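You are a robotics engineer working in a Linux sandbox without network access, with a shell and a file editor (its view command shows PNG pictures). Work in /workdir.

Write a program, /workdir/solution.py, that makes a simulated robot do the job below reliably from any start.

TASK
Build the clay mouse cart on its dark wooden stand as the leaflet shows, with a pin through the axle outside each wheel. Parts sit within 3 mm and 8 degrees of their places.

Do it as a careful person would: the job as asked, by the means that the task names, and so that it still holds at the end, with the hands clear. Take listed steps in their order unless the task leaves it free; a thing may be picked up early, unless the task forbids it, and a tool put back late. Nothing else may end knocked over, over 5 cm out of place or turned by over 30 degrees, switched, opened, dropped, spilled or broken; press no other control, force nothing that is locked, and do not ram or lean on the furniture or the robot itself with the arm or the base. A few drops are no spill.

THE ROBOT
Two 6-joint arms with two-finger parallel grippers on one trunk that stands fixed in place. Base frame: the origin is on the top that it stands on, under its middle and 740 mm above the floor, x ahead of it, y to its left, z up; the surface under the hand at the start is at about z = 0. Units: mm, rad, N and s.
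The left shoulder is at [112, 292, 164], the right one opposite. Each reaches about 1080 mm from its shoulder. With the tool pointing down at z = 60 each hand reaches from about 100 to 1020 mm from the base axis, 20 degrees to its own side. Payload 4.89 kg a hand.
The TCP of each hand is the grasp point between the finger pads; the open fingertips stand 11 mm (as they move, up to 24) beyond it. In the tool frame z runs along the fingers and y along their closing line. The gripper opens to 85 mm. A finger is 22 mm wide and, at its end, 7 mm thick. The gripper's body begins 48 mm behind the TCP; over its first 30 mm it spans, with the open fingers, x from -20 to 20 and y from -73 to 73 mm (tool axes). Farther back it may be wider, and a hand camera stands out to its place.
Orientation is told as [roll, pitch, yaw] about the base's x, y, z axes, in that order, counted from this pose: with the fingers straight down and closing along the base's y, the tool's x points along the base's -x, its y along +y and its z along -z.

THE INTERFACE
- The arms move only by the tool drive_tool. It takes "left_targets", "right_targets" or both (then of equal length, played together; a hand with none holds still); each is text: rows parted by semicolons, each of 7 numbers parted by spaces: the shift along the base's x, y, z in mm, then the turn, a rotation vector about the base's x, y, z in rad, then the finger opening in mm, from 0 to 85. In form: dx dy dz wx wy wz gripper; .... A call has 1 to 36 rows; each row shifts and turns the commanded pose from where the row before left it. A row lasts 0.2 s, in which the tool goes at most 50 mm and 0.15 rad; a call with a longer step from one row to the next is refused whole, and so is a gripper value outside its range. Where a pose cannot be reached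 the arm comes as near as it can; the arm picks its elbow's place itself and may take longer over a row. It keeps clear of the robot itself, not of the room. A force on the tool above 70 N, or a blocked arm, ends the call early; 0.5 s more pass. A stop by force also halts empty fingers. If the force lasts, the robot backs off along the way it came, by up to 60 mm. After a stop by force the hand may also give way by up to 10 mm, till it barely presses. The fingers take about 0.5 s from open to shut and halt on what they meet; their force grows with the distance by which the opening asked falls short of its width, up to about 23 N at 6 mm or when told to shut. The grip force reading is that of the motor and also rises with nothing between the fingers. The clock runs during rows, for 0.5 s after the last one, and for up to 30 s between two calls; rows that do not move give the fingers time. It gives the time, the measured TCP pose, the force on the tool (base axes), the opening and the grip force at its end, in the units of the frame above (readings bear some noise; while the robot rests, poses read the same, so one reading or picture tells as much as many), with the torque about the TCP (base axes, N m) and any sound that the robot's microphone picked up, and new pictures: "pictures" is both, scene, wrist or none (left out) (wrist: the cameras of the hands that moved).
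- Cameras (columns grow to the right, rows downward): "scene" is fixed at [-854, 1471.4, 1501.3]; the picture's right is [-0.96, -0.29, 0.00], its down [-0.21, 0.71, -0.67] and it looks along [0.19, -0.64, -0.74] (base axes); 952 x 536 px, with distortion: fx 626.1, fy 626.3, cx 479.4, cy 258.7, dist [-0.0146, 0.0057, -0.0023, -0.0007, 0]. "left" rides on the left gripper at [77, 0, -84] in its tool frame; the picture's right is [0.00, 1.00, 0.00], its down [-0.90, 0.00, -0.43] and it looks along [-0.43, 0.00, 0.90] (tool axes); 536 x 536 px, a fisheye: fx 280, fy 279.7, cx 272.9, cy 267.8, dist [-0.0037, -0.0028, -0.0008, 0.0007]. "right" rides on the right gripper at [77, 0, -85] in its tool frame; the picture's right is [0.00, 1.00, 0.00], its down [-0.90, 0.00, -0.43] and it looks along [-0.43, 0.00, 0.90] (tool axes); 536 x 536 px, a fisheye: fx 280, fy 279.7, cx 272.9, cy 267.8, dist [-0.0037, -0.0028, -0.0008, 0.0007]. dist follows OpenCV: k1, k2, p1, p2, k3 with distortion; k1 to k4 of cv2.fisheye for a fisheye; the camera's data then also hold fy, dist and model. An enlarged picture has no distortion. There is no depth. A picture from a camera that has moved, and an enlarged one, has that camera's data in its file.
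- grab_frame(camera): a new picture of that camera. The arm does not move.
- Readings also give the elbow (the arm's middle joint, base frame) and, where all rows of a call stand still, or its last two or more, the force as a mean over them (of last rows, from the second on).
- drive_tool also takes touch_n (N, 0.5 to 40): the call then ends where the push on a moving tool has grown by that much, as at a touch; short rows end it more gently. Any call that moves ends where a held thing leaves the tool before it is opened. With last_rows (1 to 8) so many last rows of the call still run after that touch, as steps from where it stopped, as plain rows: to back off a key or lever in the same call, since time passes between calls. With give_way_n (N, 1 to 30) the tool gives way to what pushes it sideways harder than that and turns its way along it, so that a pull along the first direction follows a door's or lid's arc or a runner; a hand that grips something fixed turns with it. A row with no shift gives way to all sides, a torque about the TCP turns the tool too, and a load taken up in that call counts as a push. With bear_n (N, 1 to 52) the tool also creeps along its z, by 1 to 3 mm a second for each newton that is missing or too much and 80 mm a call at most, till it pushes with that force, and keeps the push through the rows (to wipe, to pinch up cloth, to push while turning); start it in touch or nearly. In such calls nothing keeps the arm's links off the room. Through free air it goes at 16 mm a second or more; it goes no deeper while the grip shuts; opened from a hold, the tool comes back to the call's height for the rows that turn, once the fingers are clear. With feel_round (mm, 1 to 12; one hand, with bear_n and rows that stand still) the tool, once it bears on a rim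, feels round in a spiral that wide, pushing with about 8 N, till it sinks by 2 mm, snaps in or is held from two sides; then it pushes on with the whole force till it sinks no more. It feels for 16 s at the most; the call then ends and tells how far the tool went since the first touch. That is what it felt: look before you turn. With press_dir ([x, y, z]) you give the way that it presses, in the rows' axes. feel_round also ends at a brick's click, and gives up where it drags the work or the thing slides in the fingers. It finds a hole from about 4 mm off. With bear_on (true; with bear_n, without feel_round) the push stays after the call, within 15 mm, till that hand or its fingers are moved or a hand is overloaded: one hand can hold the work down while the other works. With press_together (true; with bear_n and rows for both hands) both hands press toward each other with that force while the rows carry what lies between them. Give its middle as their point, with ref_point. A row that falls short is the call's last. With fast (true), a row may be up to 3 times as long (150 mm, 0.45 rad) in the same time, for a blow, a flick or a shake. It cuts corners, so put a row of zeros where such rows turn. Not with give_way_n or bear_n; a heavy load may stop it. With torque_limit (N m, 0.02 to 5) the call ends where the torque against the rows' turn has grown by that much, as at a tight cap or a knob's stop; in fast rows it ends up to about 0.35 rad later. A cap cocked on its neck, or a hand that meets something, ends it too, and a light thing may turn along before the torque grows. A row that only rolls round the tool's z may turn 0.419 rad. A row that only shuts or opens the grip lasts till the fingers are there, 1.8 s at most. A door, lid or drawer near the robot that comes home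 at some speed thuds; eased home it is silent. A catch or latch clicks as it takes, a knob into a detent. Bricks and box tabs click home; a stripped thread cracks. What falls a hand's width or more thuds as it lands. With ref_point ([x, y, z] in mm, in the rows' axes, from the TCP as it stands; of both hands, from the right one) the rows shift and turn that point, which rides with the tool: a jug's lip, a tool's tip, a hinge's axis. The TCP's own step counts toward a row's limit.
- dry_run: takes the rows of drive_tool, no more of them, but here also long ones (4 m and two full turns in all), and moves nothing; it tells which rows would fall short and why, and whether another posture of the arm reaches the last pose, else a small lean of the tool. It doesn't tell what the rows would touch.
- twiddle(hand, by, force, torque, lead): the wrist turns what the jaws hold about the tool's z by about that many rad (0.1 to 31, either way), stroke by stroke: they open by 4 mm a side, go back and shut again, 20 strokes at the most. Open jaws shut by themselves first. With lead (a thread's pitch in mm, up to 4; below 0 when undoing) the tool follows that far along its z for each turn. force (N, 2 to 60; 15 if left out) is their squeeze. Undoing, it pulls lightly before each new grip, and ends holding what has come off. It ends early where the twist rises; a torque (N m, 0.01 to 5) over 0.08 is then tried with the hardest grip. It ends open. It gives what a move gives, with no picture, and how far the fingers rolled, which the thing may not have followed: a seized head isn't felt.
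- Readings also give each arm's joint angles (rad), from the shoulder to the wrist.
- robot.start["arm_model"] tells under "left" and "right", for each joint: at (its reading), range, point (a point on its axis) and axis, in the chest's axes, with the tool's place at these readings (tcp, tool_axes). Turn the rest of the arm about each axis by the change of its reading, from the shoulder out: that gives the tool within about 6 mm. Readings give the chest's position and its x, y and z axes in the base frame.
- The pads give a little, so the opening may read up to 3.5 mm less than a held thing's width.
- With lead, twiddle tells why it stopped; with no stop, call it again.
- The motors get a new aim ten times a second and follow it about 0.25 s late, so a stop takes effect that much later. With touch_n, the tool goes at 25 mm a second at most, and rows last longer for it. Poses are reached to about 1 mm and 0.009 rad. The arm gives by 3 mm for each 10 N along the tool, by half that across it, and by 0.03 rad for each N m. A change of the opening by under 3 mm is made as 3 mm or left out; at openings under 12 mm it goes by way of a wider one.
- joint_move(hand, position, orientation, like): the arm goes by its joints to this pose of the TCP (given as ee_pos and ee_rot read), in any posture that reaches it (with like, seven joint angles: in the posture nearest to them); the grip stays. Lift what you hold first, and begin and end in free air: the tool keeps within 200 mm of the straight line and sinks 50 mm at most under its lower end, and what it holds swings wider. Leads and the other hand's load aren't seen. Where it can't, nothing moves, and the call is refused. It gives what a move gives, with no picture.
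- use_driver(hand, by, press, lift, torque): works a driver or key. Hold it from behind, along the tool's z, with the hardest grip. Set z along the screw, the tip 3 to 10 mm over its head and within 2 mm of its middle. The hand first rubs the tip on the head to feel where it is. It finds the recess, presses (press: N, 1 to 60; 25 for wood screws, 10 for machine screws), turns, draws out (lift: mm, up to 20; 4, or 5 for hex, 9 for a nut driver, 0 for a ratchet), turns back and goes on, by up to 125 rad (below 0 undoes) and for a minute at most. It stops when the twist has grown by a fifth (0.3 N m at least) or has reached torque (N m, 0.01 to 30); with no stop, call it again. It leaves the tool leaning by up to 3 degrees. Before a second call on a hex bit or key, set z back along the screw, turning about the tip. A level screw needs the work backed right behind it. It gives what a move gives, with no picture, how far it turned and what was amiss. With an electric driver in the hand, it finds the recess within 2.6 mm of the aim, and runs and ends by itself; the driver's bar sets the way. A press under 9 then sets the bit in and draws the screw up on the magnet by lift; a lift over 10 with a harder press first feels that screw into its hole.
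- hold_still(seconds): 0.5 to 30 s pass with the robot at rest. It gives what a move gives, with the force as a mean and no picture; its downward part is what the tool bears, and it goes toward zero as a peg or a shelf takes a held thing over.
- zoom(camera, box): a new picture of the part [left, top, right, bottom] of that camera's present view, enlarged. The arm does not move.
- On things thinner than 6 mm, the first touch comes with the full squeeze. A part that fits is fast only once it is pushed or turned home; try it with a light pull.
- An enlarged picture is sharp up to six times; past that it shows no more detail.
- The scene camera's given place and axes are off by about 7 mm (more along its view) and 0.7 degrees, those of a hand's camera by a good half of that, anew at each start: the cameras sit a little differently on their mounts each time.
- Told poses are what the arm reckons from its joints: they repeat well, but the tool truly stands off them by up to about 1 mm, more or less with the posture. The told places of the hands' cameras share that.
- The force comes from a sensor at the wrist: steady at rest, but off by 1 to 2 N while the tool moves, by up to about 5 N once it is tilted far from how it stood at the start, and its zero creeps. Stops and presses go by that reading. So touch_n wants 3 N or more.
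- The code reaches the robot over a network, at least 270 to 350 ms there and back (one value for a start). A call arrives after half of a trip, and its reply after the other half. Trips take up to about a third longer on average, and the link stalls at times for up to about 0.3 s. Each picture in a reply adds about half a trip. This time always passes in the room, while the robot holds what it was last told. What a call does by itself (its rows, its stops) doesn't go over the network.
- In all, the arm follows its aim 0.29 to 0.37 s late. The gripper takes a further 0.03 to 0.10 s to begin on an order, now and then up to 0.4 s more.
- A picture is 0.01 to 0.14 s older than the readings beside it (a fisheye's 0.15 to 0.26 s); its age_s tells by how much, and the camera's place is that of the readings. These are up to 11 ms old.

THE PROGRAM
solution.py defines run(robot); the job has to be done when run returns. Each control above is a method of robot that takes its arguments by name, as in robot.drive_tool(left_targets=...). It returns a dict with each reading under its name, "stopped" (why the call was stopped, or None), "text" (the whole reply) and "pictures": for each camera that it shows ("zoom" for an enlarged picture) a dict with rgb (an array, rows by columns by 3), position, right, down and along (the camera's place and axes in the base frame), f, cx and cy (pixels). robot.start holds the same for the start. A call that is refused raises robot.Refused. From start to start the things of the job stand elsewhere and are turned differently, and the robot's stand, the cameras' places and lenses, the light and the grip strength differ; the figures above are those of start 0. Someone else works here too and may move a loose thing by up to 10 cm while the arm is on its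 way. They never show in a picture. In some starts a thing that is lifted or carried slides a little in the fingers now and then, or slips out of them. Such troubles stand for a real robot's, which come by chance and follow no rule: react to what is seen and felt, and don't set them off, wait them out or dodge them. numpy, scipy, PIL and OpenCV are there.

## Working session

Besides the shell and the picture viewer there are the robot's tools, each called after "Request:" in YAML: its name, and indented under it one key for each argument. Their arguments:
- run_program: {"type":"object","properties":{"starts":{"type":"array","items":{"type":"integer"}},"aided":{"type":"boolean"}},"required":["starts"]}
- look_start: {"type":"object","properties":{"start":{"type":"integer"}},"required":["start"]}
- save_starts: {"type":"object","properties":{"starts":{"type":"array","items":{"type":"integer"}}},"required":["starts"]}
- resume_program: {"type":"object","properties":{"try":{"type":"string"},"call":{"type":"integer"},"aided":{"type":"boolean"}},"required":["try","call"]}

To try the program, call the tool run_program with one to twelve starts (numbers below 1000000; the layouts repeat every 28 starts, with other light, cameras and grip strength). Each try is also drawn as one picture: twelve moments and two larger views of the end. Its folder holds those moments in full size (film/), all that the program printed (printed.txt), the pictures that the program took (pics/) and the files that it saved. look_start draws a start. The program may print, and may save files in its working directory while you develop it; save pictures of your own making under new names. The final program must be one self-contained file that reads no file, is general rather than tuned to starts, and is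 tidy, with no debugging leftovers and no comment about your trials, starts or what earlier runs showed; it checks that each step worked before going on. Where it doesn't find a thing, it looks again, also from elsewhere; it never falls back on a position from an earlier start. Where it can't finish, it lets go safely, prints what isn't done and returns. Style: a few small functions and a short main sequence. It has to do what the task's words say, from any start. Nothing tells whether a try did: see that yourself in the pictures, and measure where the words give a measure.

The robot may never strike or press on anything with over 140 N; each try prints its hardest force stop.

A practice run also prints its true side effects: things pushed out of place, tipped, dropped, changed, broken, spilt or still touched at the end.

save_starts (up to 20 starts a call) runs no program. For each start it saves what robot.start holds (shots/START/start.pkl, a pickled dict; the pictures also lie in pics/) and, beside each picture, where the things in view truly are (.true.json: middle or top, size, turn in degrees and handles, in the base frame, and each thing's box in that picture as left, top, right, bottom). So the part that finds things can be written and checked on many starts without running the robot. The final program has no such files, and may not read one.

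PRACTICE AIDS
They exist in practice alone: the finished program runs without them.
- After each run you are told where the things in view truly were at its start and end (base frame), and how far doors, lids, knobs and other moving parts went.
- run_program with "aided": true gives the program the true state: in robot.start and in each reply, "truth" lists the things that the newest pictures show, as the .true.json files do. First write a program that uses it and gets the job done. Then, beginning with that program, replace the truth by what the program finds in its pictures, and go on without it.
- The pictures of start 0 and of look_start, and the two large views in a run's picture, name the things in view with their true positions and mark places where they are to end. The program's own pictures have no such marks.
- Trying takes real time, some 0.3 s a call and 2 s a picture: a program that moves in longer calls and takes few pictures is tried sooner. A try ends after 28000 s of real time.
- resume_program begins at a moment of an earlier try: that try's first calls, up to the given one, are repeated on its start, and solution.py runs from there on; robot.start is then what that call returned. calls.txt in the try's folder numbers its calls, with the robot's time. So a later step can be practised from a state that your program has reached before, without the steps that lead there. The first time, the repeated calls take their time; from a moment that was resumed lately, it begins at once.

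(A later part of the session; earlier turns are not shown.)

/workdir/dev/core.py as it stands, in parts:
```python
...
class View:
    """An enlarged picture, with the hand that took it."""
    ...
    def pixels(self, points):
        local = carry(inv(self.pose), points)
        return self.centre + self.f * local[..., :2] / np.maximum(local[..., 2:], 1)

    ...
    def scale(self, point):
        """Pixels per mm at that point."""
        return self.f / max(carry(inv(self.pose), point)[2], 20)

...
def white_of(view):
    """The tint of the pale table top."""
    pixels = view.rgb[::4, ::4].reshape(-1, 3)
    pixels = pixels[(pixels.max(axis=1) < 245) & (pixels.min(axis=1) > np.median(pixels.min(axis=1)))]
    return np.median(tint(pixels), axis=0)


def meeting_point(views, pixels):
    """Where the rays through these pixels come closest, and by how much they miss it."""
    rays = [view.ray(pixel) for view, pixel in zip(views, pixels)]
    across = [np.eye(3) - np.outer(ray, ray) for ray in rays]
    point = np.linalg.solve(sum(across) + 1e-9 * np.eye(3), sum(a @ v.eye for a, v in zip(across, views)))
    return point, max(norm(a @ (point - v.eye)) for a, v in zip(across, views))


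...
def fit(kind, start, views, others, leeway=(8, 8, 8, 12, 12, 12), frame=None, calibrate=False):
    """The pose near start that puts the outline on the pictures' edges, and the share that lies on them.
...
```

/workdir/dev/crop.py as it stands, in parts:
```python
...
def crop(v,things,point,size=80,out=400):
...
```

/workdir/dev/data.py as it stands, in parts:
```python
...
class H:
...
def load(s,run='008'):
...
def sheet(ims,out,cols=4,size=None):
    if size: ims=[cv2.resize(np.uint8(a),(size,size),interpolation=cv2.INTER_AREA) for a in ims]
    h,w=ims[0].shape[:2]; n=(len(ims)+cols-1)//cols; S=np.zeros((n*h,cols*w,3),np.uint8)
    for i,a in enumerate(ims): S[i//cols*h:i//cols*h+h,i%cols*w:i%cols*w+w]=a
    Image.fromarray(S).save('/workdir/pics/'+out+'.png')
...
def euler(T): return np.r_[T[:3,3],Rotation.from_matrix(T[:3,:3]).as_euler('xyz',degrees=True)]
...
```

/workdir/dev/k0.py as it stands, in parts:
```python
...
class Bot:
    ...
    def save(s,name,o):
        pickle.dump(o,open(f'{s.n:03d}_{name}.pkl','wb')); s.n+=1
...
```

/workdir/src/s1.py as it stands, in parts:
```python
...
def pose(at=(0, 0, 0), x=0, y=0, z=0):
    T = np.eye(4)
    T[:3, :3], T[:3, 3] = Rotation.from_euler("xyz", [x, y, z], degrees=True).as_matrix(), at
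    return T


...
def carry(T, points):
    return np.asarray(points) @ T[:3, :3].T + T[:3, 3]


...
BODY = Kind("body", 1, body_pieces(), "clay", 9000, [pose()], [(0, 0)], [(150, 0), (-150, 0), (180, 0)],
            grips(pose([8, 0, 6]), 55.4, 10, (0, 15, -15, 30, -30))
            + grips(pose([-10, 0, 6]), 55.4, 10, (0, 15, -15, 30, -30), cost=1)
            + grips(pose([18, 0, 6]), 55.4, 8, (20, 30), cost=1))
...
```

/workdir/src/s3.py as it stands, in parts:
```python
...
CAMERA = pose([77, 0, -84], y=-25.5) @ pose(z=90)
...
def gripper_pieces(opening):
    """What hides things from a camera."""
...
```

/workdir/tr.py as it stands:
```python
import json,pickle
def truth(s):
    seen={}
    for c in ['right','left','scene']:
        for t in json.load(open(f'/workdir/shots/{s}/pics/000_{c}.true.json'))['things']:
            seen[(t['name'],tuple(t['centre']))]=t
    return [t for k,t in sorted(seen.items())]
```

View /workdir/runs/009_start10/film.png

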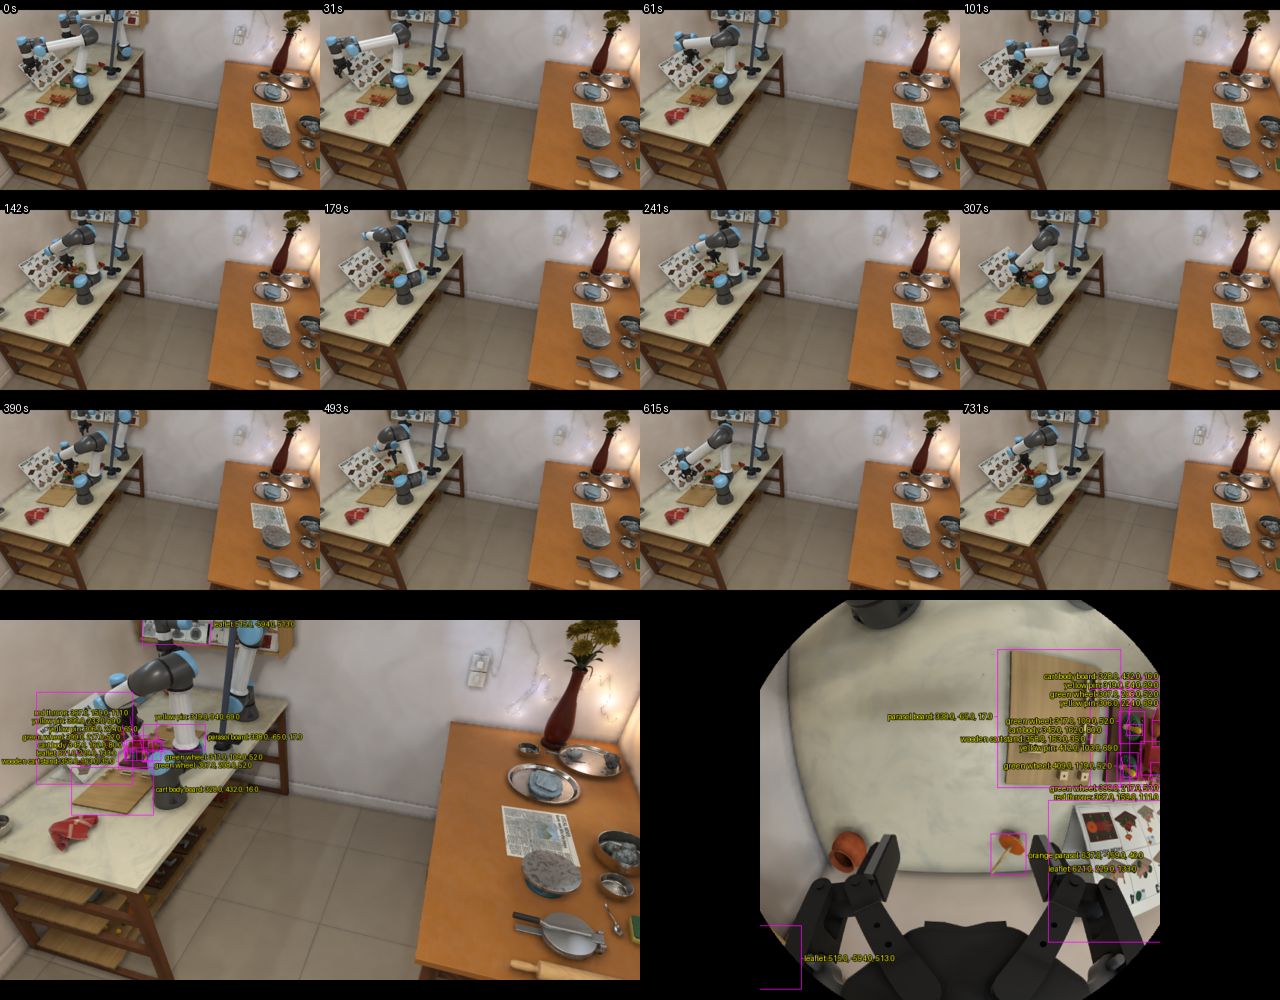

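```bash
cd /workdir && cat runs/009_start3/log.txt | cut -c1-150 | grep -v '^seen' | tail -n +151 | grep -v -E 'track (wheel|stand)' | cut -c1-120
```

```text
  load [-0.   0.   0.  -0.   0.1 -0.1] 1.0 14.0
  track body [ 367.7  107.7   61.     0.1    0.1 -175.4] by [-0.36 -1.39 -0.01] 0.88
  miss [-0.48  0.85 -0.08] [-0.4  0.3 -0.4]
  track pin [486.  255.4  13.7  -2.1  -0.2 142.6] by [ 0.46  1.38 -0.55] 0.84
  track body [ 368.1  108.9   61.     0.     0.1 -174.5] by [0.42 1.19 0.01] 0.86
  track pin [501.  -49.2  13.4  -0.4   1.  107. ] by [-1.26 -0.12  0.25] 0.85
  track pin [ 498.5 -103.7   13.5   -0.3   -1.7   -7. ] by [ 0.31 -0.23  0.15] 0.88
plan rear left pin [501.  -49.2  13.4  -0.4   1.  107. ] 20 19 1.7
pick pin left [500.2 -48.2  81.9  -0.7  -0.8 -13. ] 12.6 32.6 461.5
  track pin [501.5 -48.9  13.4  -0.5   1.  107. ] by [ 0.55  0.33 -0.01] 0.88
  track pin [501.8 -48.5  13.5  -0.8   0.5 106.9] by [0.24 0.39 0.07] 0.82
  width 12.7 [0.3 0.  0.2]
  load [ 0.   0.2 -0.  -0.5  0.8 -0. ] 0.77 12.7
mount rear left pin [420.2  47.4 109.   -0.6  -1.   95.5] 32.6 1.0 478.4
  load [-0.1  0.1 -0.1 -0.3  0.4  0. ] 0.77 12.7
  track body [ 367.4  107.6   60.9    0.     0.1 -174.3] by [-0.73 -1.29 -0.12] 1.0
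  miss [-4.97 -2.81 23.09] [-0.2  0.2  0.6]
  load [-0.1  0.2 -0.  -0.2  0.6  0. ] 0.81 12.7
  track body [ 367.2  107.3   60.8    0.     0.1 -174.3] by [-0.93 -1.65 -0.16] 1.0
  miss [ 0.12 -0.13 23.07] [-0.1 -0.1  0. ]
  pushed None
  load [-0.1  0.1 -0.  -0.2  0.5  0. ] 0.82 12.7
  track body [ 367.6  107.3   60.9   -0.     0.1 -174.4] by [-0.47 -1.6  -0.13] 0.91
  miss [0.07 0.31 0.69] [-0.5  0.2  0.4]
  track pin [485.5 254.   14.1  -1.6   0.1 141.8] by [-0.48 -1.32  0.38] 0.85
  track body [ 368.1  108.7   61.     0.1    0.1 -174.5] by [0.48 1.41 0.11] 0.85
  track pin [ 419.8   47.6   40.5   -1.5   -3.3 -145.5] by [-0.01  0.94  0.12] 0.87
  track pin [ 497.3 -103.1   13.5    0.2   -0.2   -5.4] by [-1.24  0.67  0.08] 0.9
plan front left pin [ 497.3 -103.1   13.5    0.2   -0.2   -5.4] 20 20 2.9
pick pin left [493.3 -95.   82.5   0.2 -19.9 -65.4] 12.6 32.6 523.7
  track pin [ 498.1 -103.7   13.7    0.3    0.    -5.3] by [ 0.86 -0.63  0.2 ] 0.98
  track pin [ 498.2 -103.9   13.5    0.2    0.2   -5.4] by [ 0.02 -0.2  -0.21] 0.96
  width 12.7 [ 0.  -0.3  0.6]
  load [ 0.3  0.1  0.   0.1 -0.1 -0.1] 0.99 12.7
mount front left pin [325.2  31.6 109.2   0.  -19.9  65.5] 32.6 1.0 543.5
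  load [ 0.1  0.  -0.  -0.1 -0.2  0. ] 0.84 12.7
  track body [ 367.8  108.6   61.1    0.1    0.4 -174.3] by [-0.28 -0.1   0.11] 0.96
  miss [-4.52 -2.67 23.27] [-0.8  0.1  0.2]
  load [ 0.2  0.   0.   0.  -0.  -0. ] 0.73 12.7
  track body [ 367.7  108.6   61.1    0.1    0.4 -174.3] by [-0.4  -0.13  0.11] 0.91
  miss [-0.14  0.16 22.76] [-0.6 -0.3  0.3]
  pushed None
  load [-0.   0.1 -0.  -0.1  0.5 -0. ] 0.99 12.7
  track body [ 367.8  108.4   61.     0.1    0.4 -174.4] by [-0.28 -0.37  0.07] 0.95
  miss [-0.37 -0.01  0.55] [-0.5  0.2  0.7]
  track pin [485.5 253.9  14.6  -1.3   0.3 139.3] by [-0.04 -0.18  0.43] 0.87
  track body [ 368.2  108.9   61.2    0.     0.1 -174.5] by [0.33 0.49 0.19] 0.85
  track pin [ 419.4   48.2   40.8   -2.    -3.4 -146.2] by [-0.35  0.58  0.3 ] 0.83
  track pin [329.6  39.6  40.9  -2.5   1.6 123.7] by [1.02 0.8  0.57] 0.8
  track pin [484.6 308.8  14.    0.4  -0.1  37.2] by [-0.84  0.03  0.74] 0.91
  track pin [485.1 253.9  13.8  -0.4   0.1 139.5] by [-0.39  0.07 -0.8 ] 0.85
plan rear right pin [485.1 253.9  13.8  -0.4   0.1 139.5] 20 16 1.8
pick pin left [484.6 253.6  82.3  -0.2  -0.4  64.5] 12.6 32.6 589.5
  track pin [484.7 253.9  13.7  -0.7  -0.1 139.4] by [-0.44 -0.04 -0.08] 0.94
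  track pin [484.6 254.3  13.7  -0.6  -0.6 139.4] by [-0.07  0.38 -0.  ] 0.81
  width 12.7 [-0.1 -0.3  0.8]
  load [ 0.1  0.2 -0.  -0.2  0.4  0. ] 0.62 12.7
  load [ 0.5  0.4 -0.7  0.2  0.3  0.1] 0.57 12.7
SETBACK the pin does not show in the hand [(None, 32.3), (None, 606.5)]
```

```bash
cd /workdir && grep -n -E 'SETBACK|^mount|^pick|pushed' runs/009_start10/log.txt | cut -c1-130; tail -22 runs/009_start10/log.txt | cut -c1-200; grep -A14 '^mount body' runs/009_start10/log.txt | cut -c1-120; ls runs/009_start10/pics | tail -5; ls runs/009_start3/pics | tail -5
```

```text
41:SETBACK the left hand did not get through [(None, 30.9), (None, 72.7)]
113:pick body left [262.8 514.3  43.4  -0.   15.1  -4.7] 55.4 75.4 107.3
118:mount body [353.5 164.1  74.4   0.1  15.4   3.8] 75.4 3.1 137.4
131:  pushed stopped in row 12 (left hand): the force on the tool changed by as much as was asked; the commanded pose now lies on 
141:pick wheel left [360.6   5.1  77.2  -0.4   0.7   0.2] 14 34 182.3
146:mount rear left wheel [407.8 118.6  88.4  -0.5   0.1   3.8] 20 4.7 198.1
150:  pushed None
159:pick wheel left [257.4   4.8  77.1  -0.2   3.4  -0.1] 14 34 236.7
164:mount front left wheel [316.4 112.1  89.3  -0.1   0.1   5. ] 20 4.1 251.8
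177:  pushed None
189:pick wheel left [356.6 323.4  76.7  -0.4   2.5   2.4] 14 34 296.6
194:mount rear right wheel [400.7 218.5  88.4  -0.1   0.2   5.2] 20 4.5 311.8
201:  pushed None
215:pick wheel left [260.2 319.3  75.   -0.4  15.6   2.1] 14 34 354.1
220:mount front right wheel [310.2 211.2  88.5  -0.   -0.1   3.4] 20 4.7 368.7
227:  pushed None
240:pick pin left [ 448.5   10.2   81.1    1.    -0.2 -146.1] 12.6 32.6 414.1
245:mount rear left pin [411.1 102.2 107.8   0.1   0.   95.6] 32.6 1.0 433.3
252:  pushed None
265:pick pin left [448.7 -44.7  80.7  -0.3   0.6  47.4] 12.6 32.6 481.7
270:mount front left pin [319.6  92.7 108.   -0.1   0.2  95.5] 32.6 1.0 498.1
277:  pushed None
292:pick pin left [443.7 322.3  81.1  -0.5   0.3  29. ] 12.6 32.6 543.1
297:mount rear right pin [398.2 232.5 108.2  -0.1   0.1 -84.4] 32.6 1.0 559.1
304:  pushed None
319:pick pin left [441.  377.3  80.8   0.2   0.9 143.7] 12.6 32.6 605.0
324:mount front right pin [307.  224.1 107.7  -0.4  -0.  -84.5] 32.6 1.2 623.5
331:  pushed None
353:pick throne left [ 212.  -151.1   66.8   -0.5   -0.7  -19. ] 6.9 26.9 664.6
358:mount throne [387.8 165.6 128.4  -1.   -0.7 -84.6] 26.9 2.8 722.9
359:SETBACK the throne met something [(None, 707.3), ("stopped in row 11 (left hand): the force on the tool changed by as much as 
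  track wheel [317.9 110.   50.5  45.7  88.3 141.1] by [-0.07  0.05 -0.36] 0.9
  track wheel [400.  216.7  50.  -87.9  87.7   7.7] by [-0.04  0.31 -0.46] 0.87
  track wheel [308.3 208.   49.9 -91.3  68.3   2.8] by [-0.27  0.27 -0.44] 0.87
  track pin [410.2 101.9  39.7  -3.6  -1.8 -99.7] by [-0.05 -0.28 -0.17] 0.9
  track pin [318.9  93.7  39.4   1.4   0.9  91.2] by [ 0.07 -0.38 -0.56] 0.83
  track pin [ 397.6  231.1   39.6   -3.2   -3.6 -111.4] by [-0.08 -1.15 -0.19] 0.93
  track pin [306.8 223.4  39.5  -1.1   1.2 -24.8] by [-0.59 -0.35  0.23] 0.94
seen parasol [ 637.4 -160.2   45.4] 135 0.9
seen parasol [ 610.7 -128.5   33.1] 135 0.27
seen parasol [ 610.5 -128.4   34.1] 134 0.25
seen parasol [ 610.5 -128.5   33.7] 133 0.24
seen parasol [ 589.6 -146.1    6. ] 62 0.13
seen throne [ 205.5 -171.9   36.2] 1 0.99
  track throne [ 205.7 -171.7   10.5    0.7   -0.5 -109. ] by [-0.02  0.03  0.22] 0.95
plan throne [ 205.7 -171.7   10.5    0.7   -0.5 -109. ] 14 30 4.2
pick throne left [ 212.  -151.1   66.8   -0.5   -0.7  -19. ] 6.9 26.9 664.6
  track throne [ 207.7 -171.    10.4    1.2    0.2 -108.9] by [ 1.99  0.69 -0.13] 0.76
  track throne [ 207.9 -170.9   10.3    0.8    0.1 -109. ] by [ 0.25  0.03 -0.11] 0.87
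  width 8.0 [0.4 0.1 0.4]
  load [ 0.8  0.5  0.1 -1.   0.1 -0.1] 0.75 8.0
mount throne [387.8 165.6 128.4  -1.   -0.7 -84.6] 26.9 2.8 722.9
SETBACK the throne met something [(None, 707.3), ("stopped in row 11 (left hand): the force on the tool changed by as much as was asked; the commanded pose now lies on the row's line, as far along as 
mount body [353.5 164.1  74.4   0.1  15.4   3.8] 75.4 3.1 137.4
  load [-0.1  0.1  0.1 -0.1  0.1  0. ] 0.89 56.0
  track stand [ 358.7  164.6    0.4    0.    -0.  -176.1] by [-0.3   0.16 -0.21] 1.0
  miss [-0.34 -0.89 16.37] [ 0.9 -0.5 -4.1]
  load [-0.   0.   0.  -0.2  0.1  0. ] 0.87 56.0
  track stand [ 358.8  164.6    0.7    0.    -0.1 -176.1] by [-0.13  0.16  0.08] 1.0
  miss [ 0.6   0.17 15.12] [ 0.7 -0.4 -4.3]
  load [-0.1  0.   0.1 -0.1  0.1  0. ] 0.89 56.0
  track stand [ 358.9  164.4    0.5    0.    -0.1 -176.1] by [-0.11 -0.07 -0.03] 1.0
  miss [-0.4   0.05 15.98] [ 0.4 -0.6 -4.3]
  load [-0.1 -0.   0.1 -0.1  0.1  0. ] 0.87 56.0
  track stand [ 358.8  164.9    0.4    0.    -0.  -176.1] by [-0.15  0.49 -0.15] 1.0
  miss [ 0.2   0.11 15.34] [ 1.1 -0.9 -4.7]
  pushed stopped in row 12 (left hand): the force on the tool changed by as much as was asked; the commanded pose now li
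  load [ 0.   0.   0.1 -0.1 -0.1  0. ] 0.9 56.0
378_zoom.png
380_zoom.json
380_zoom.png
384_zoom.json
384_zoom.png
314_zoom.png
316_zoom.json
316_zoom.png
319_zoom.json
319_zoom.png
```

```bash
cd /workdir && sed -n 60,66p runs/009_start3/calls.txt | cut -c1-300; ls runs/009_start3; cat runs/009_start3/pics/319_zoom.json | head -c 600; cat dev/crop.py dev/fake.py; sed -n 1,60p dev/data.py
```

```text
60 145.7 s zoom
61 149.2 s drive_tool
62 149.5 s zoom
63 152.7 s drive_tool
64 153.0 s zoom
65 157.3 s drive_tool
66 157.7 s zoom
calls.txt
film
film.png
log.txt
pics
printed.txt
solution.py
{"position": [449.9, 183.0, 205.2], "right": [-0.9006, 0.4347, -0.0028], "down": [0.3889, 0.8086, 0.4414], "along": [0.194, 0.3965, -0.8973], "f": 916.9, "cx": 278.5, "cy": 173.8, "age_s": 0.24}from data import *
ims=[]
def crop(v,things,point,size=80,out=400):
    c=v.pixels(point); h=size*v.scale(point)/2; k=out/(2*h)
    M=np.array([[k,0,out/2-k*c[0]],[0,k,out/2-k*c[1]]]); im=cv2.warpAffine(np.uint8(v.raw['rgb']),M,(out,out),flags=cv2.INTER_CUBIC)
    for kind,T,oth in things:
        p,n,col=outline(kind.pieces,T,v,Solids([v.gripper]+oth)); px=v.pixels(p); miss,sure=edges(v,px,n,col,int(2.5*v.scale(point)))
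        for a,b,s in zip(px,px+n*miss[:,None],sure):
            cv2.circle(im,tuple(np.round(M@[*a,1]).astype(int)),1,(0,255,255),-1)
            if s>.5: cv2.circle(im,tuple(np.round(M@[*b,1]).astype(int)),1,(255,0,0),-1)
    return im
if __name__=='__main__':
  for s in (26,27):
    G,th=load(s)
    for n,point,size,vs in G:
        if 180<size<200 and abs(size-(150+WHEEL.size*.6))<1:
            w=min([t for t in th if t.kind is WHEEL],key=lambda t:norm(t.middle-point)); t=min([t for t in truth(s) if 'wheel' in t['name']],key=lambda t:norm(w.middle-t['centre']))
            T=pose(w.middle,x=90,z=t['yaw']); rack=[rack_under(w)]; T=fit(WHEEL,T,vs,rack,leeway=(3,3,3,.01,.01,.01))[0]
            print(t['centre'],t['yaw'],t['tilt'],euler(T),euler(fit(WHEEL,T,vs,rack)[0]))
            ims+=[crop(v,[(WHEEL,T,rack)],w.middle,75,500) for v in vs]
  sheet(ims,'a',3)
import pickle,numpy as np
from scipy.spatial.transform import Rotation
class Fake:
    """kinematic stand-in: follows the rows exactly"""
    class Refused(Exception): pass
    def __init__(s,start):
        s.start=pickle.load(open(f'/workdir/shots/{start}/start.pkl','rb')); s.now=dict(s.start); s.t=0
    def drive_tool(s,**k):
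        s.now=dict(s.now,stopped=None)
        for h in('left','right'):
            if h+'_targets' in k:
                p=np.array(s.now[h+'_ee_pos']); R=Rotation.from_euler('xyz',s.now[h+'_ee_rot'])
                rows=k[h+'_targets'].split(';'); assert len(rows)<=36
                for r in rows:
                    r=np.array(r.split(),float); assert np.linalg.norm(r[:3])<=50 and np.linalg.norm(r[3:6])<=.15,r
                    p=p+r[:3]; R=Rotation.from_rotvec(r[3:6])*R; s.t+=.2
                s.now[h+'_ee_pos']=p; s.now[h+'_ee_rot']=R.as_euler('xyz'); s.now[h+'_width']=r[6]
        s.t+=.85; s.now['time']=round(s.t,1); return s.now
    def zoom(s,camera,box):
        s.t+=.5; print('   zoom',camera,box,np.round(s.now[camera+'_ee_pos']),np.degrees(s.now[camera+'_ee_rot']).round())
        import core
        T=core.pose(s.now[camera+'_ee_pos'],*np.degrees(s.now[camera+'_ee_rot']))@core.DOWN@core.CAMERA
        return {'pictures':{'zoom':dict(s.start['pictures'][camera],rgb=np.zeros((64,64,3)),position=T[:3,3],right=T[:3,0],down=T[:3,1],along=T[:3,2])}}
from core import *
import pickle,sys
sys.path.insert(0,'/workdir')
from tr import truth
from PIL import Image
np.set_printoptions(precision=2,suppress=True,linewidth=200)
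STARTS=[0,1,5,7,9,13,15,17,18,22,23,26]
class H:
    def __init__(s): s.camera_error=np.eye(4); s.white=np.zeros(2)
STARTS=[2, 4, 9, 13, 15, 16, 17, 18, 20, 23, 26, 27]
KN={k.name:k for k in KINDS}
def load(s,run='008'):
    d=pickle.load(open(f'/workdir/runs/{run}_start{s}/data.pkl','rb')); hands={}
    for n,(e,w) in d['cal'].items(): h=hands[n]=H(); h.camera_error,h.white=e,w
    G=[]
    for n,point,size,vs in d['groups']:
        views=[]
        for raw,tool in vs:
            v=View(raw,hands[n]); v.tool=tool; v.raw=raw; v.gripper=gripper_pieces(85),tool; views.append(v)
        G.append((n,point,size,views))
    return G,[Thing(KN[n],T) for n,T in d['things']]
def sheet(ims,out,cols=4,size=None):
    if size: ims=[cv2.resize(np.uint8(a),(size,size),interpolation=cv2.INTER_AREA) for a in ims]
    h,w=ims[0].shape[:2]; n=(len(ims)+cols-1)//cols; S=np.zeros((n*h,cols*w,3),np.uint8)
    for i,a in enumerate(ims): S[i//cols*h:i//cols*h+h,i%cols*w:i%cols*w+w]=a
    Image.fromarray(S).save('/workdir/pics/'+out+'.png')
def draw(v,things):
    blockers=Solids([v.gripper])
    im=np.uint8(v.rgb).copy()
    for k,T in things:
        for p in v.pixels(outline(k.pieces,T,v,blockers)[0]): cv2.circle(im,tuple(np.round(p*16).astype(int)),10,(0,255,255),-1,cv2.LINE_AA,4)
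    return im
def euler(T): return np.r_[T[:3,3],Rotation.from_matrix(T[:3,:3]).as_euler('xyz',degrees=True)]
NAMES={'body':'cart body','wheel':'green wheel','pin':'yellow pin','throne':'red throne','parasol':'orange parasol'}
```

```bash
cd /workdir && python - <<'E'
from PIL import Image
import glob
fs=sorted(glob.glob('runs/009_start3/pics/*_zoom.png'))
ims=[Image.open(f).resize((400,400)) for f in fs[-3:]]
fs=sorted(glob.glob('runs/009_start10/pics/*_zoom.png'))
ims+=[Image.open(f).resize((400,400)) for f in fs[-3:]]
S=Image.new('RGB',(1200,800))
for i,m in enumerate(ims): S.paste(m,(i%3*400,i//3*400))
S.save('dev/o.png')
E
```

```text
(no output)
```

View /workdir/dev/o.png

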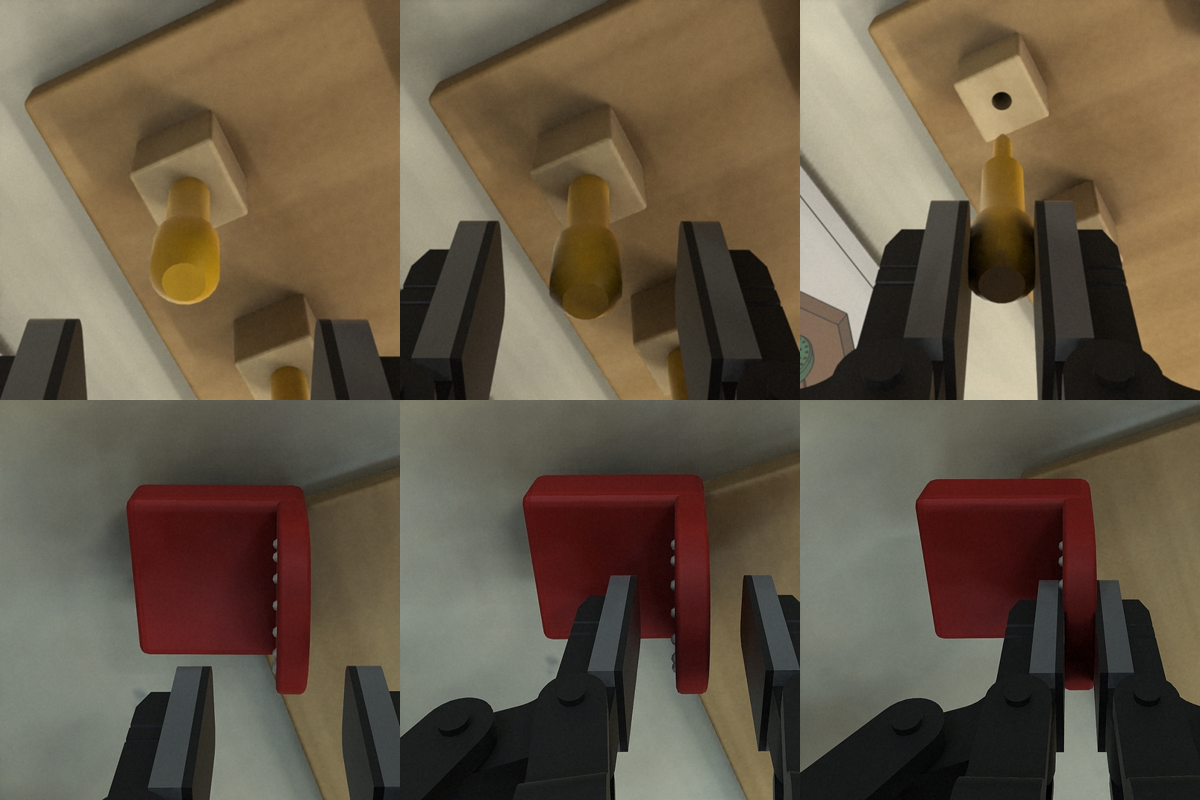

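```bash
cd /workdir && grep -E 'track stand' runs/009_start10/log.txt | cut -c14-60 | tr '\n' ' ' | tr -s ' '; echo; grep -E 'track body' runs/009_start10/log.txt | cut -c14-60 | tail -12| tr '\n' ' '| tr -s ' '; echo; grep -A2 -E '^mount' runs/009_start10/log.txt | grep -c load; grep -A3 -E '^mount' runs/009_start10/log.txt | grep miss; ls runs/009_start10/film; tail -12 runs/009_start10/calls.txt
```

```text
 [ 359. 164.5 0.6 0.1 -0.1 -176.1] by [ 358.7 164.6 0.4 0. -0. -176.1] by [ 358.8 164.6 0.7 0. -0.1 -176.1] by [ 358.9 164.4 0.5 0. -0.1 -176.1] by [ 358.8 164.9 0.4 0. -0. -176.1] by [ 358.7 164.7 0.6 0. -0.1 -176.1] by [ 359. 164.6 0.6 0.2 -0.1 -176.1] by [ 358.8 164.8 0.6 0.1 -0.1 -176. ] by [ 358.9 164.9 0.6 0.1 -0.1 -176. ] by [ 358.7 164.6 0.6 0.1 -0.2 -176.1] by [ 359. 163.2 0.6 0.3 -0.1 -175.8] by [ 359. 163. 0.5 0.1 -0.1 -175.8] by [ 358.8 163. 0.5 0.1 -0.2 -175.8] by [ 359. 163.1 0.7 0.2 -0.2 -175.8] by [ 359. 163.2 0.5 0.2 -0.1 -175.8] by 
[ 359.6 162.2 59.5 0.2 -0. -175. ] by [ 359.5 162.3 59.5 0.2 -0. -175.1] by [ 359.5 162.2 59.5 0.2 -0. -175. ] by [ 358.8 163.3 59.8 0.1 0. -174.4] by [ 359.2 163.1 59.8 0.1 0. -174.5] by [ 358.6 163.7 59.7 0.1 0. -175. ] by [ 359.2 163.2 59.8 0.1 0. -174.6] by [ 359. 163.2 59.9 0.1 0.1 -174.5] by [ 359.9 163.8 59.8 0.1 0. -174. ] by [ 359.7 163.8 59.9 0.1 0. -174. ] by [ 359.5 163.1 60. 0.1 0. -174.5] by [ 358.9 163.4 59.6 0.2 0. -174.5] by 
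9
  miss [-0.34 -0.89 16.37] [ 0.9 -0.5 -4.1]
  miss [  2.33 -40.83   0.27] [ 0.3  0.2 -0.7]
  miss [  2.2  -40.96   0.36] [ 0.5 -0.7 -1.5]
  miss [-3.08 36.58  0.29] [ 0.7  0.  -1.1]
  miss [-2.47 36.41  0.25] [ 1.5 -0.3 -1.5]
  miss [ 0.46 -5.33 23.19] [ 0.6 -0.6  0.3]
  miss [ 0.87 -6.65 21.68] [ 0.2 -1.   0.2]
  miss [ 1.36 -4.14 21.72] [ 0.4 -0.5  0.3]
  miss [ 1.86 -3.81 21.31] [ 0.7 -0.5  0.5]
00_0s.png
01_31s.png
02_61s.png
03_101s.png
04_142s.png
05_179s.png
06_241s.png
07_307s.png
08_390s.png
09_493s.png
10_615s.png
11_731s.png
331 701.8 s zoom
332 704.3 s drive_tool
333 707.3 s drive_tool
334 714.5 s drive_tool
335 714.8 s zoom
336 718.0 s drive_tool
337 718.4 s zoom
338 720.0 s drive_tool
339 722.9 s drive_tool
340 723.3 s zoom
341 727.5 s drive_tool
342 730.6 s drive_tool
```

```bash
cd /workdir && sed -n 194,206p runs/009_start10/log.txt | cut -c1-120; python - <<'E'
from PIL import Image
import glob
fs=sorted(glob.glob('runs/009_start10/pics/*_zoom.png'))
calls=[l.split() for l in open('runs/009_start10/calls.txt')]
z=[c for c in calls if c[-1]=='zoom']
print(len(fs),len(z))
ix=[i for i,c in enumerate(z) if 311<float(c[1])<335]
print([z[i] for i in ix])
ims=[Image.open(fs[i]).resize((400,400)) for i in ix[:3]]
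S=Image.new('RGB',(1200,400))
for i,m in enumerate(ims): S.paste(m,(i%3*400,i//3*400))
S.save('dev/o.png')
E
```

```text
mount rear right wheel [400.7 218.5  88.4  -0.1   0.2   5.2] 20 4.5 311.8
  load [-0.  0.  0.  0.  0.  0.] 1.0 14.0
  track body [ 358.6  165.5   59.8    0.1    0.  -175. ] by [0.01 0.28 0.05] 0.99
  miss [-3.08 36.58  0.29] [ 0.7  0.  -1.1]
  load [-0.  -0.   0.   0.   0.1  0. ] 1.0 14.0
  track body [ 358.8  165.4   59.8    0.1    0.1 -174.9] by [0.14 0.23 0.06] 0.94
  miss [-3.16 39.07  0.12] [ 0.6 -0.2 -1.3]
  pushed None
  load [-0. -0.  0.  0.  0. -0.] 1.0 14.0
  track body [ 358.5  165.7   59.8    0.1    0.  -174.8] by [-0.12  0.48  0.02] 0.93
  miss [-0.12 -0.4   0.49] [ 1.1  0.3 -2.2]
  track stand [ 358.7  164.6    0.6    0.1   -0.2 -176.1] by [-0.18 -0.36 -0.01] 0.98
  track body [ 358.4  164.5   59.9    0.1    0.1 -176.6] by [-0.11 -1.14  0.12] 0.86
140 140
[['146', '312.1', 's', 'zoom'], ['149', '319.1', 's', 'zoom'], ['151', '322.1', 's', 'zoom'], ['153', '329.0', 's', 'zoom']]
```

View /workdir/dev/o.png

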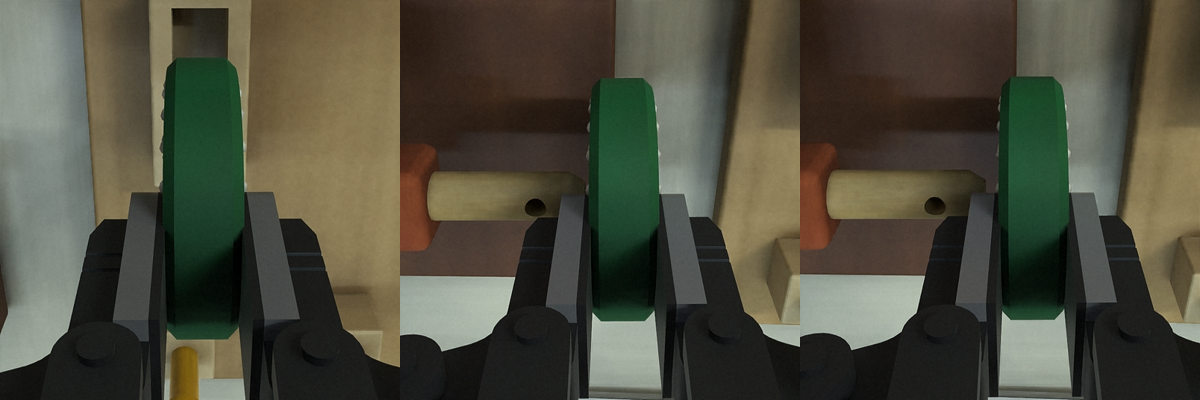

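```bash
cd /workdir && grep -E 'track stand|^mount' runs/009_start10/log.txt | cut -c1-50 | sed -n 7,24p;  sed -n 220,231p runs/009_start10/log.txt | cut -c1-120; sed -n 245,256p runs/009_start10/log.txt | cut -c1-120
```

```text
  track stand [ 358.7  164.7    0.6    0.    -0.1 
  track stand [ 359.   164.6    0.6    0.2   -0.1 
mount rear left wheel [407.8 118.6  88.4  -0.5   0
  track stand [ 358.8  164.8    0.6    0.1   -0.1 
mount front left wheel [316.4 112.1  89.3  -0.1   
  track stand [ 358.9  164.9    0.6    0.1   -0.1 
mount rear right wheel [400.7 218.5  88.4  -0.1   
  track stand [ 358.7  164.6    0.6    0.1   -0.2 
mount front right wheel [310.2 211.2  88.5  -0.   
  track stand [ 359.   163.2    0.6    0.3   -0.1 
mount rear left pin [411.1 102.2 107.8   0.1   0. 
  track stand [ 359.   163.     0.5    0.1   -0.1 
mount front left pin [319.6  92.7 108.   -0.1   0.
  track stand [ 358.8  163.     0.5    0.1   -0.2 
mount rear right pin [398.2 232.5 108.2  -0.1   0.
  track stand [ 359.   163.1    0.7    0.2   -0.2 
mount front right pin [307.  224.1 107.7  -0.4  -0
  track stand [ 359.   163.2    0.5    0.2   -0.1 
mount front right wheel [310.2 211.2  88.5  -0.   -0.1   3.4] 20 4.7 368.7
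  load [-0.1  0.  -0.  -0.   0.1  0.1] 1.0 14.0
  track body [ 358.5  164.6   59.9    0.1    0.  -176.5] by [0.06 0.03 0.04] 0.99
  miss [-2.47 36.41  0.25] [ 1.5 -0.3 -1.5]
  load [-0.1  0.  -0.  -0.   0.   0.1] 1.0 14.0
  track body [ 358.2  164.7   59.9    0.1    0.  -176.5] by [-0.15  0.2   0.02] 1.0
  miss [-2.33 39.81 -0.19] [ 0.7 -0.3 -1. ]
  pushed None
  load [-0.1  0.  -0.  -0.   0.1  0.1] 1.0 14.0
  track body [ 358.   164.4   59.9    0.2    0.1 -176.3] by [-0.38 -0.11 -0.03] 0.94
  miss [ 0.19 -0.7  -0.36] [ 1.  -0.2 -1.1]
  track stand [ 359.   163.2    0.6    0.3   -0.1 -175.8] by [ 0.29 -1.38 -0.01] 0.96
mount rear left pin [411.1 102.2 107.8   0.1   0.   95.6] 32.6 1.0 433.3
  load [ 0.1  0.2 -0.  -0.1  0.2 -0. ] 0.8 12.9
  track body [ 358.6  162.4   59.7    0.3    0.1 -174. ] by [-0.33 -1.05 -0.11] 0.95
  miss [ 0.46 -5.33 23.19] [ 0.6 -0.6  0.3]
  load [-0.1  0.1 -0.  -0.3  0.5 -0. ] 0.86 12.9
  track body [ 358.4  162.5   59.7    0.3    0.1 -174.1] by [-0.53 -0.86 -0.09] 1.0
  miss [-0.16 -0.23 22.8 ] [ 0.5 -0.3  0.2]
  pushed None
  load [-0.2  0.  -0.  -0.3  0.3 -0. ] 0.87 12.9
  track body [ 358.9  163.    59.8    0.3    0.  -174.6] by [-0.02 -0.43  0.01] 0.96
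  miss [-0.08 -0.04  0.07] [ 0.6 -0.4  0.3]
  track stand [ 359.   163.     0.5    0.1   -0.1 -175.8] by [ 0.   -0.17 -0.12] 0.97
```

```bash
cd /workdir && cat > dev/o1.py <<'E'
from data import *
import json,glob
def loadview(f,hand):
    d=json.load(open(f[:-4]+'.json')); d['rgb']=np.array(Image.open(f).convert('RGB')); v=View(d,hand); v.raw=d; return v
calls=[l.split() for l in open('/workdir/runs/009_start10/calls.txt')]
z=[c for c in calls if c[-1]=='zoom']; fs=sorted(glob.glob('/workdir/runs/009_start10/pics/*_zoom.png'))
cal=[l for l in open('/workdir/runs/009_start10/log.txt') if l.startswith('calibrate left')][0]
e=np.array(cal.split('[')[2].split(']')[0].split(),float); h=H(); h.camera_error=pose(e[:3],*e[3:])
vs=[loadview(f,h) for f,c in zip(fs,z) if 150<float(c[1])<168]
h.white=white_of(vs[0])
for v in vs: v.gripper=gripper_pieces(85),v.told@inv(CAMERA)
T,s=fit(BODY,pose([358.8,164.6,59.8],z=-176),vs,[]); print(euler(T),s,len(vs))
from crop import crop
sheet([crop(v,[(BODY,T,[])],carry(T,[-20,0,20]),110,420) for v in vs],'a',3)
E
cd dev && python o1.py
```

```text
[ 359.51  164.74   59.41    0.31   -0.02 -176.38] 0.5476563120701109 4
```

View /workdir/pics/a.png

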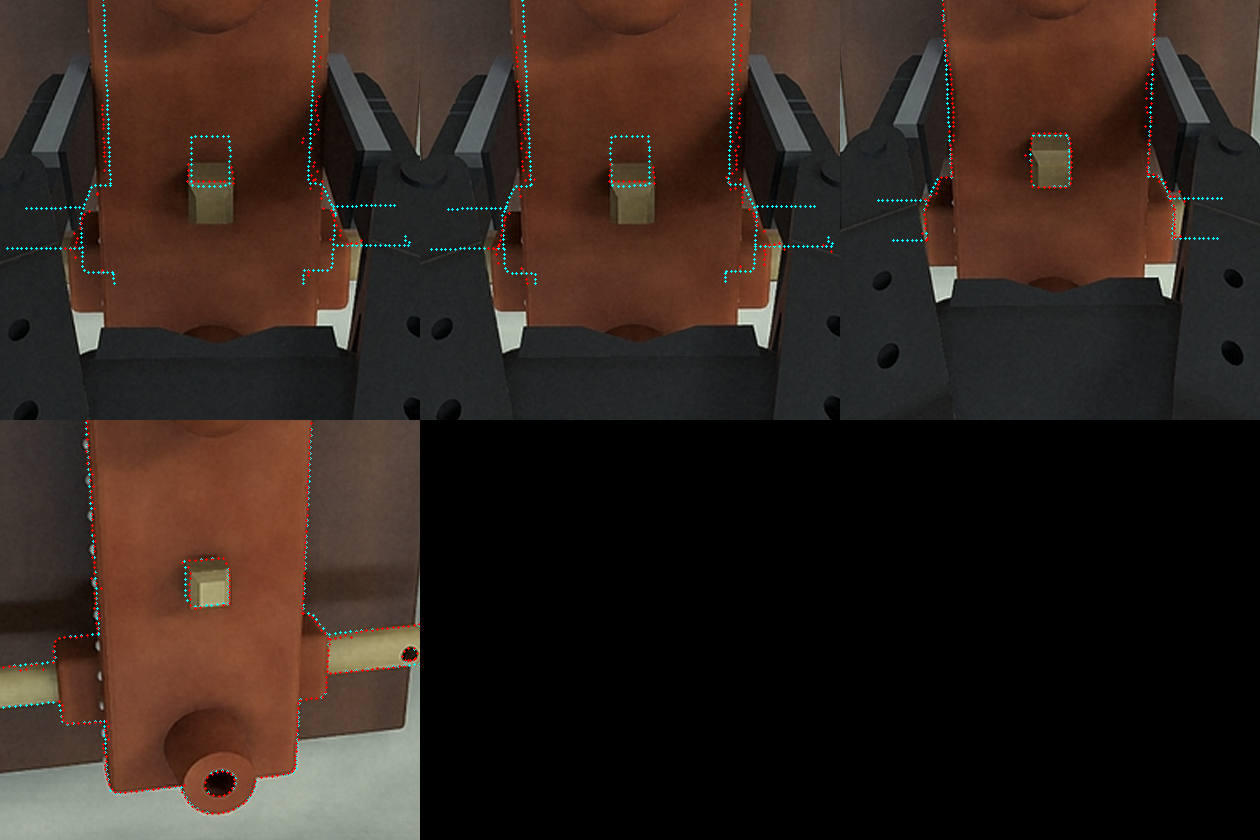

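```bash
cd /workdir/dev && sed -i 's/if 150<float(c\[1\])<168/if 165<float(c[1])<176 or 213<float(c[1])<228/; s/carry(T,\[-20,0,20\]),110,420/carry(T,[-8,0,20]),40,300/; s/,.a.,3)/,"a",4)/' o1.py && python o1.py
```

```text
[ 359.01  164.82   59.67    0.2    -0.04 -175.83] 0.7095749083447386 6
```

View /workdir/pics/a.png

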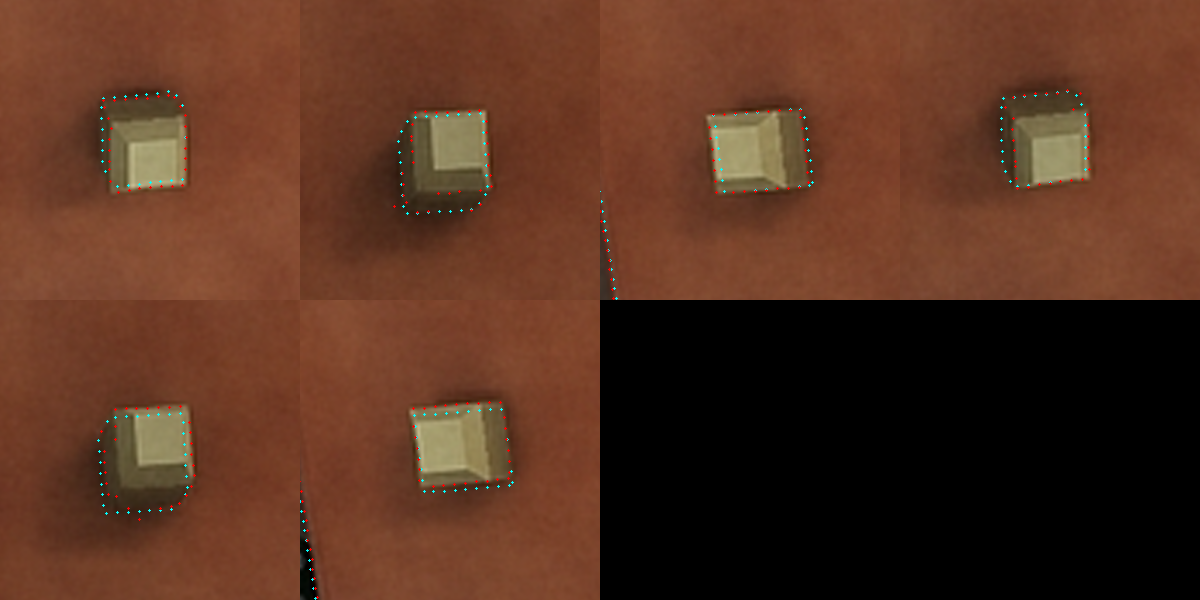

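```bash
cd /workdir/dev && cat >> o1.py <<'E'
P=carry(T,[-8,0,20])
def un(v,p):
    c=v.pixels(P); h=40*v.scale(P)/2; k=300/(2*h); return c+(np.array(p)-150)/k
for name,ps in (('top',[(156,163),(159,140),(138,148)]),('shoulder',[(148,154),(151.5,152),(147.5,150)])):
    q,m=meeting_point(vs[:3],[un(v,p) for v,p in zip(vs,ps)]); print(name,carry(inv(T),q),m)
E
python o1.py
```

```text
[ 359.01  164.82   59.67    0.2    -0.04 -175.83] 0.7095749083447386 6
top [-7.99 -0.09 23.99] 0.3576339893405677
shoulder [-8.25  0.15 20.45] 0.27716918387300904
```

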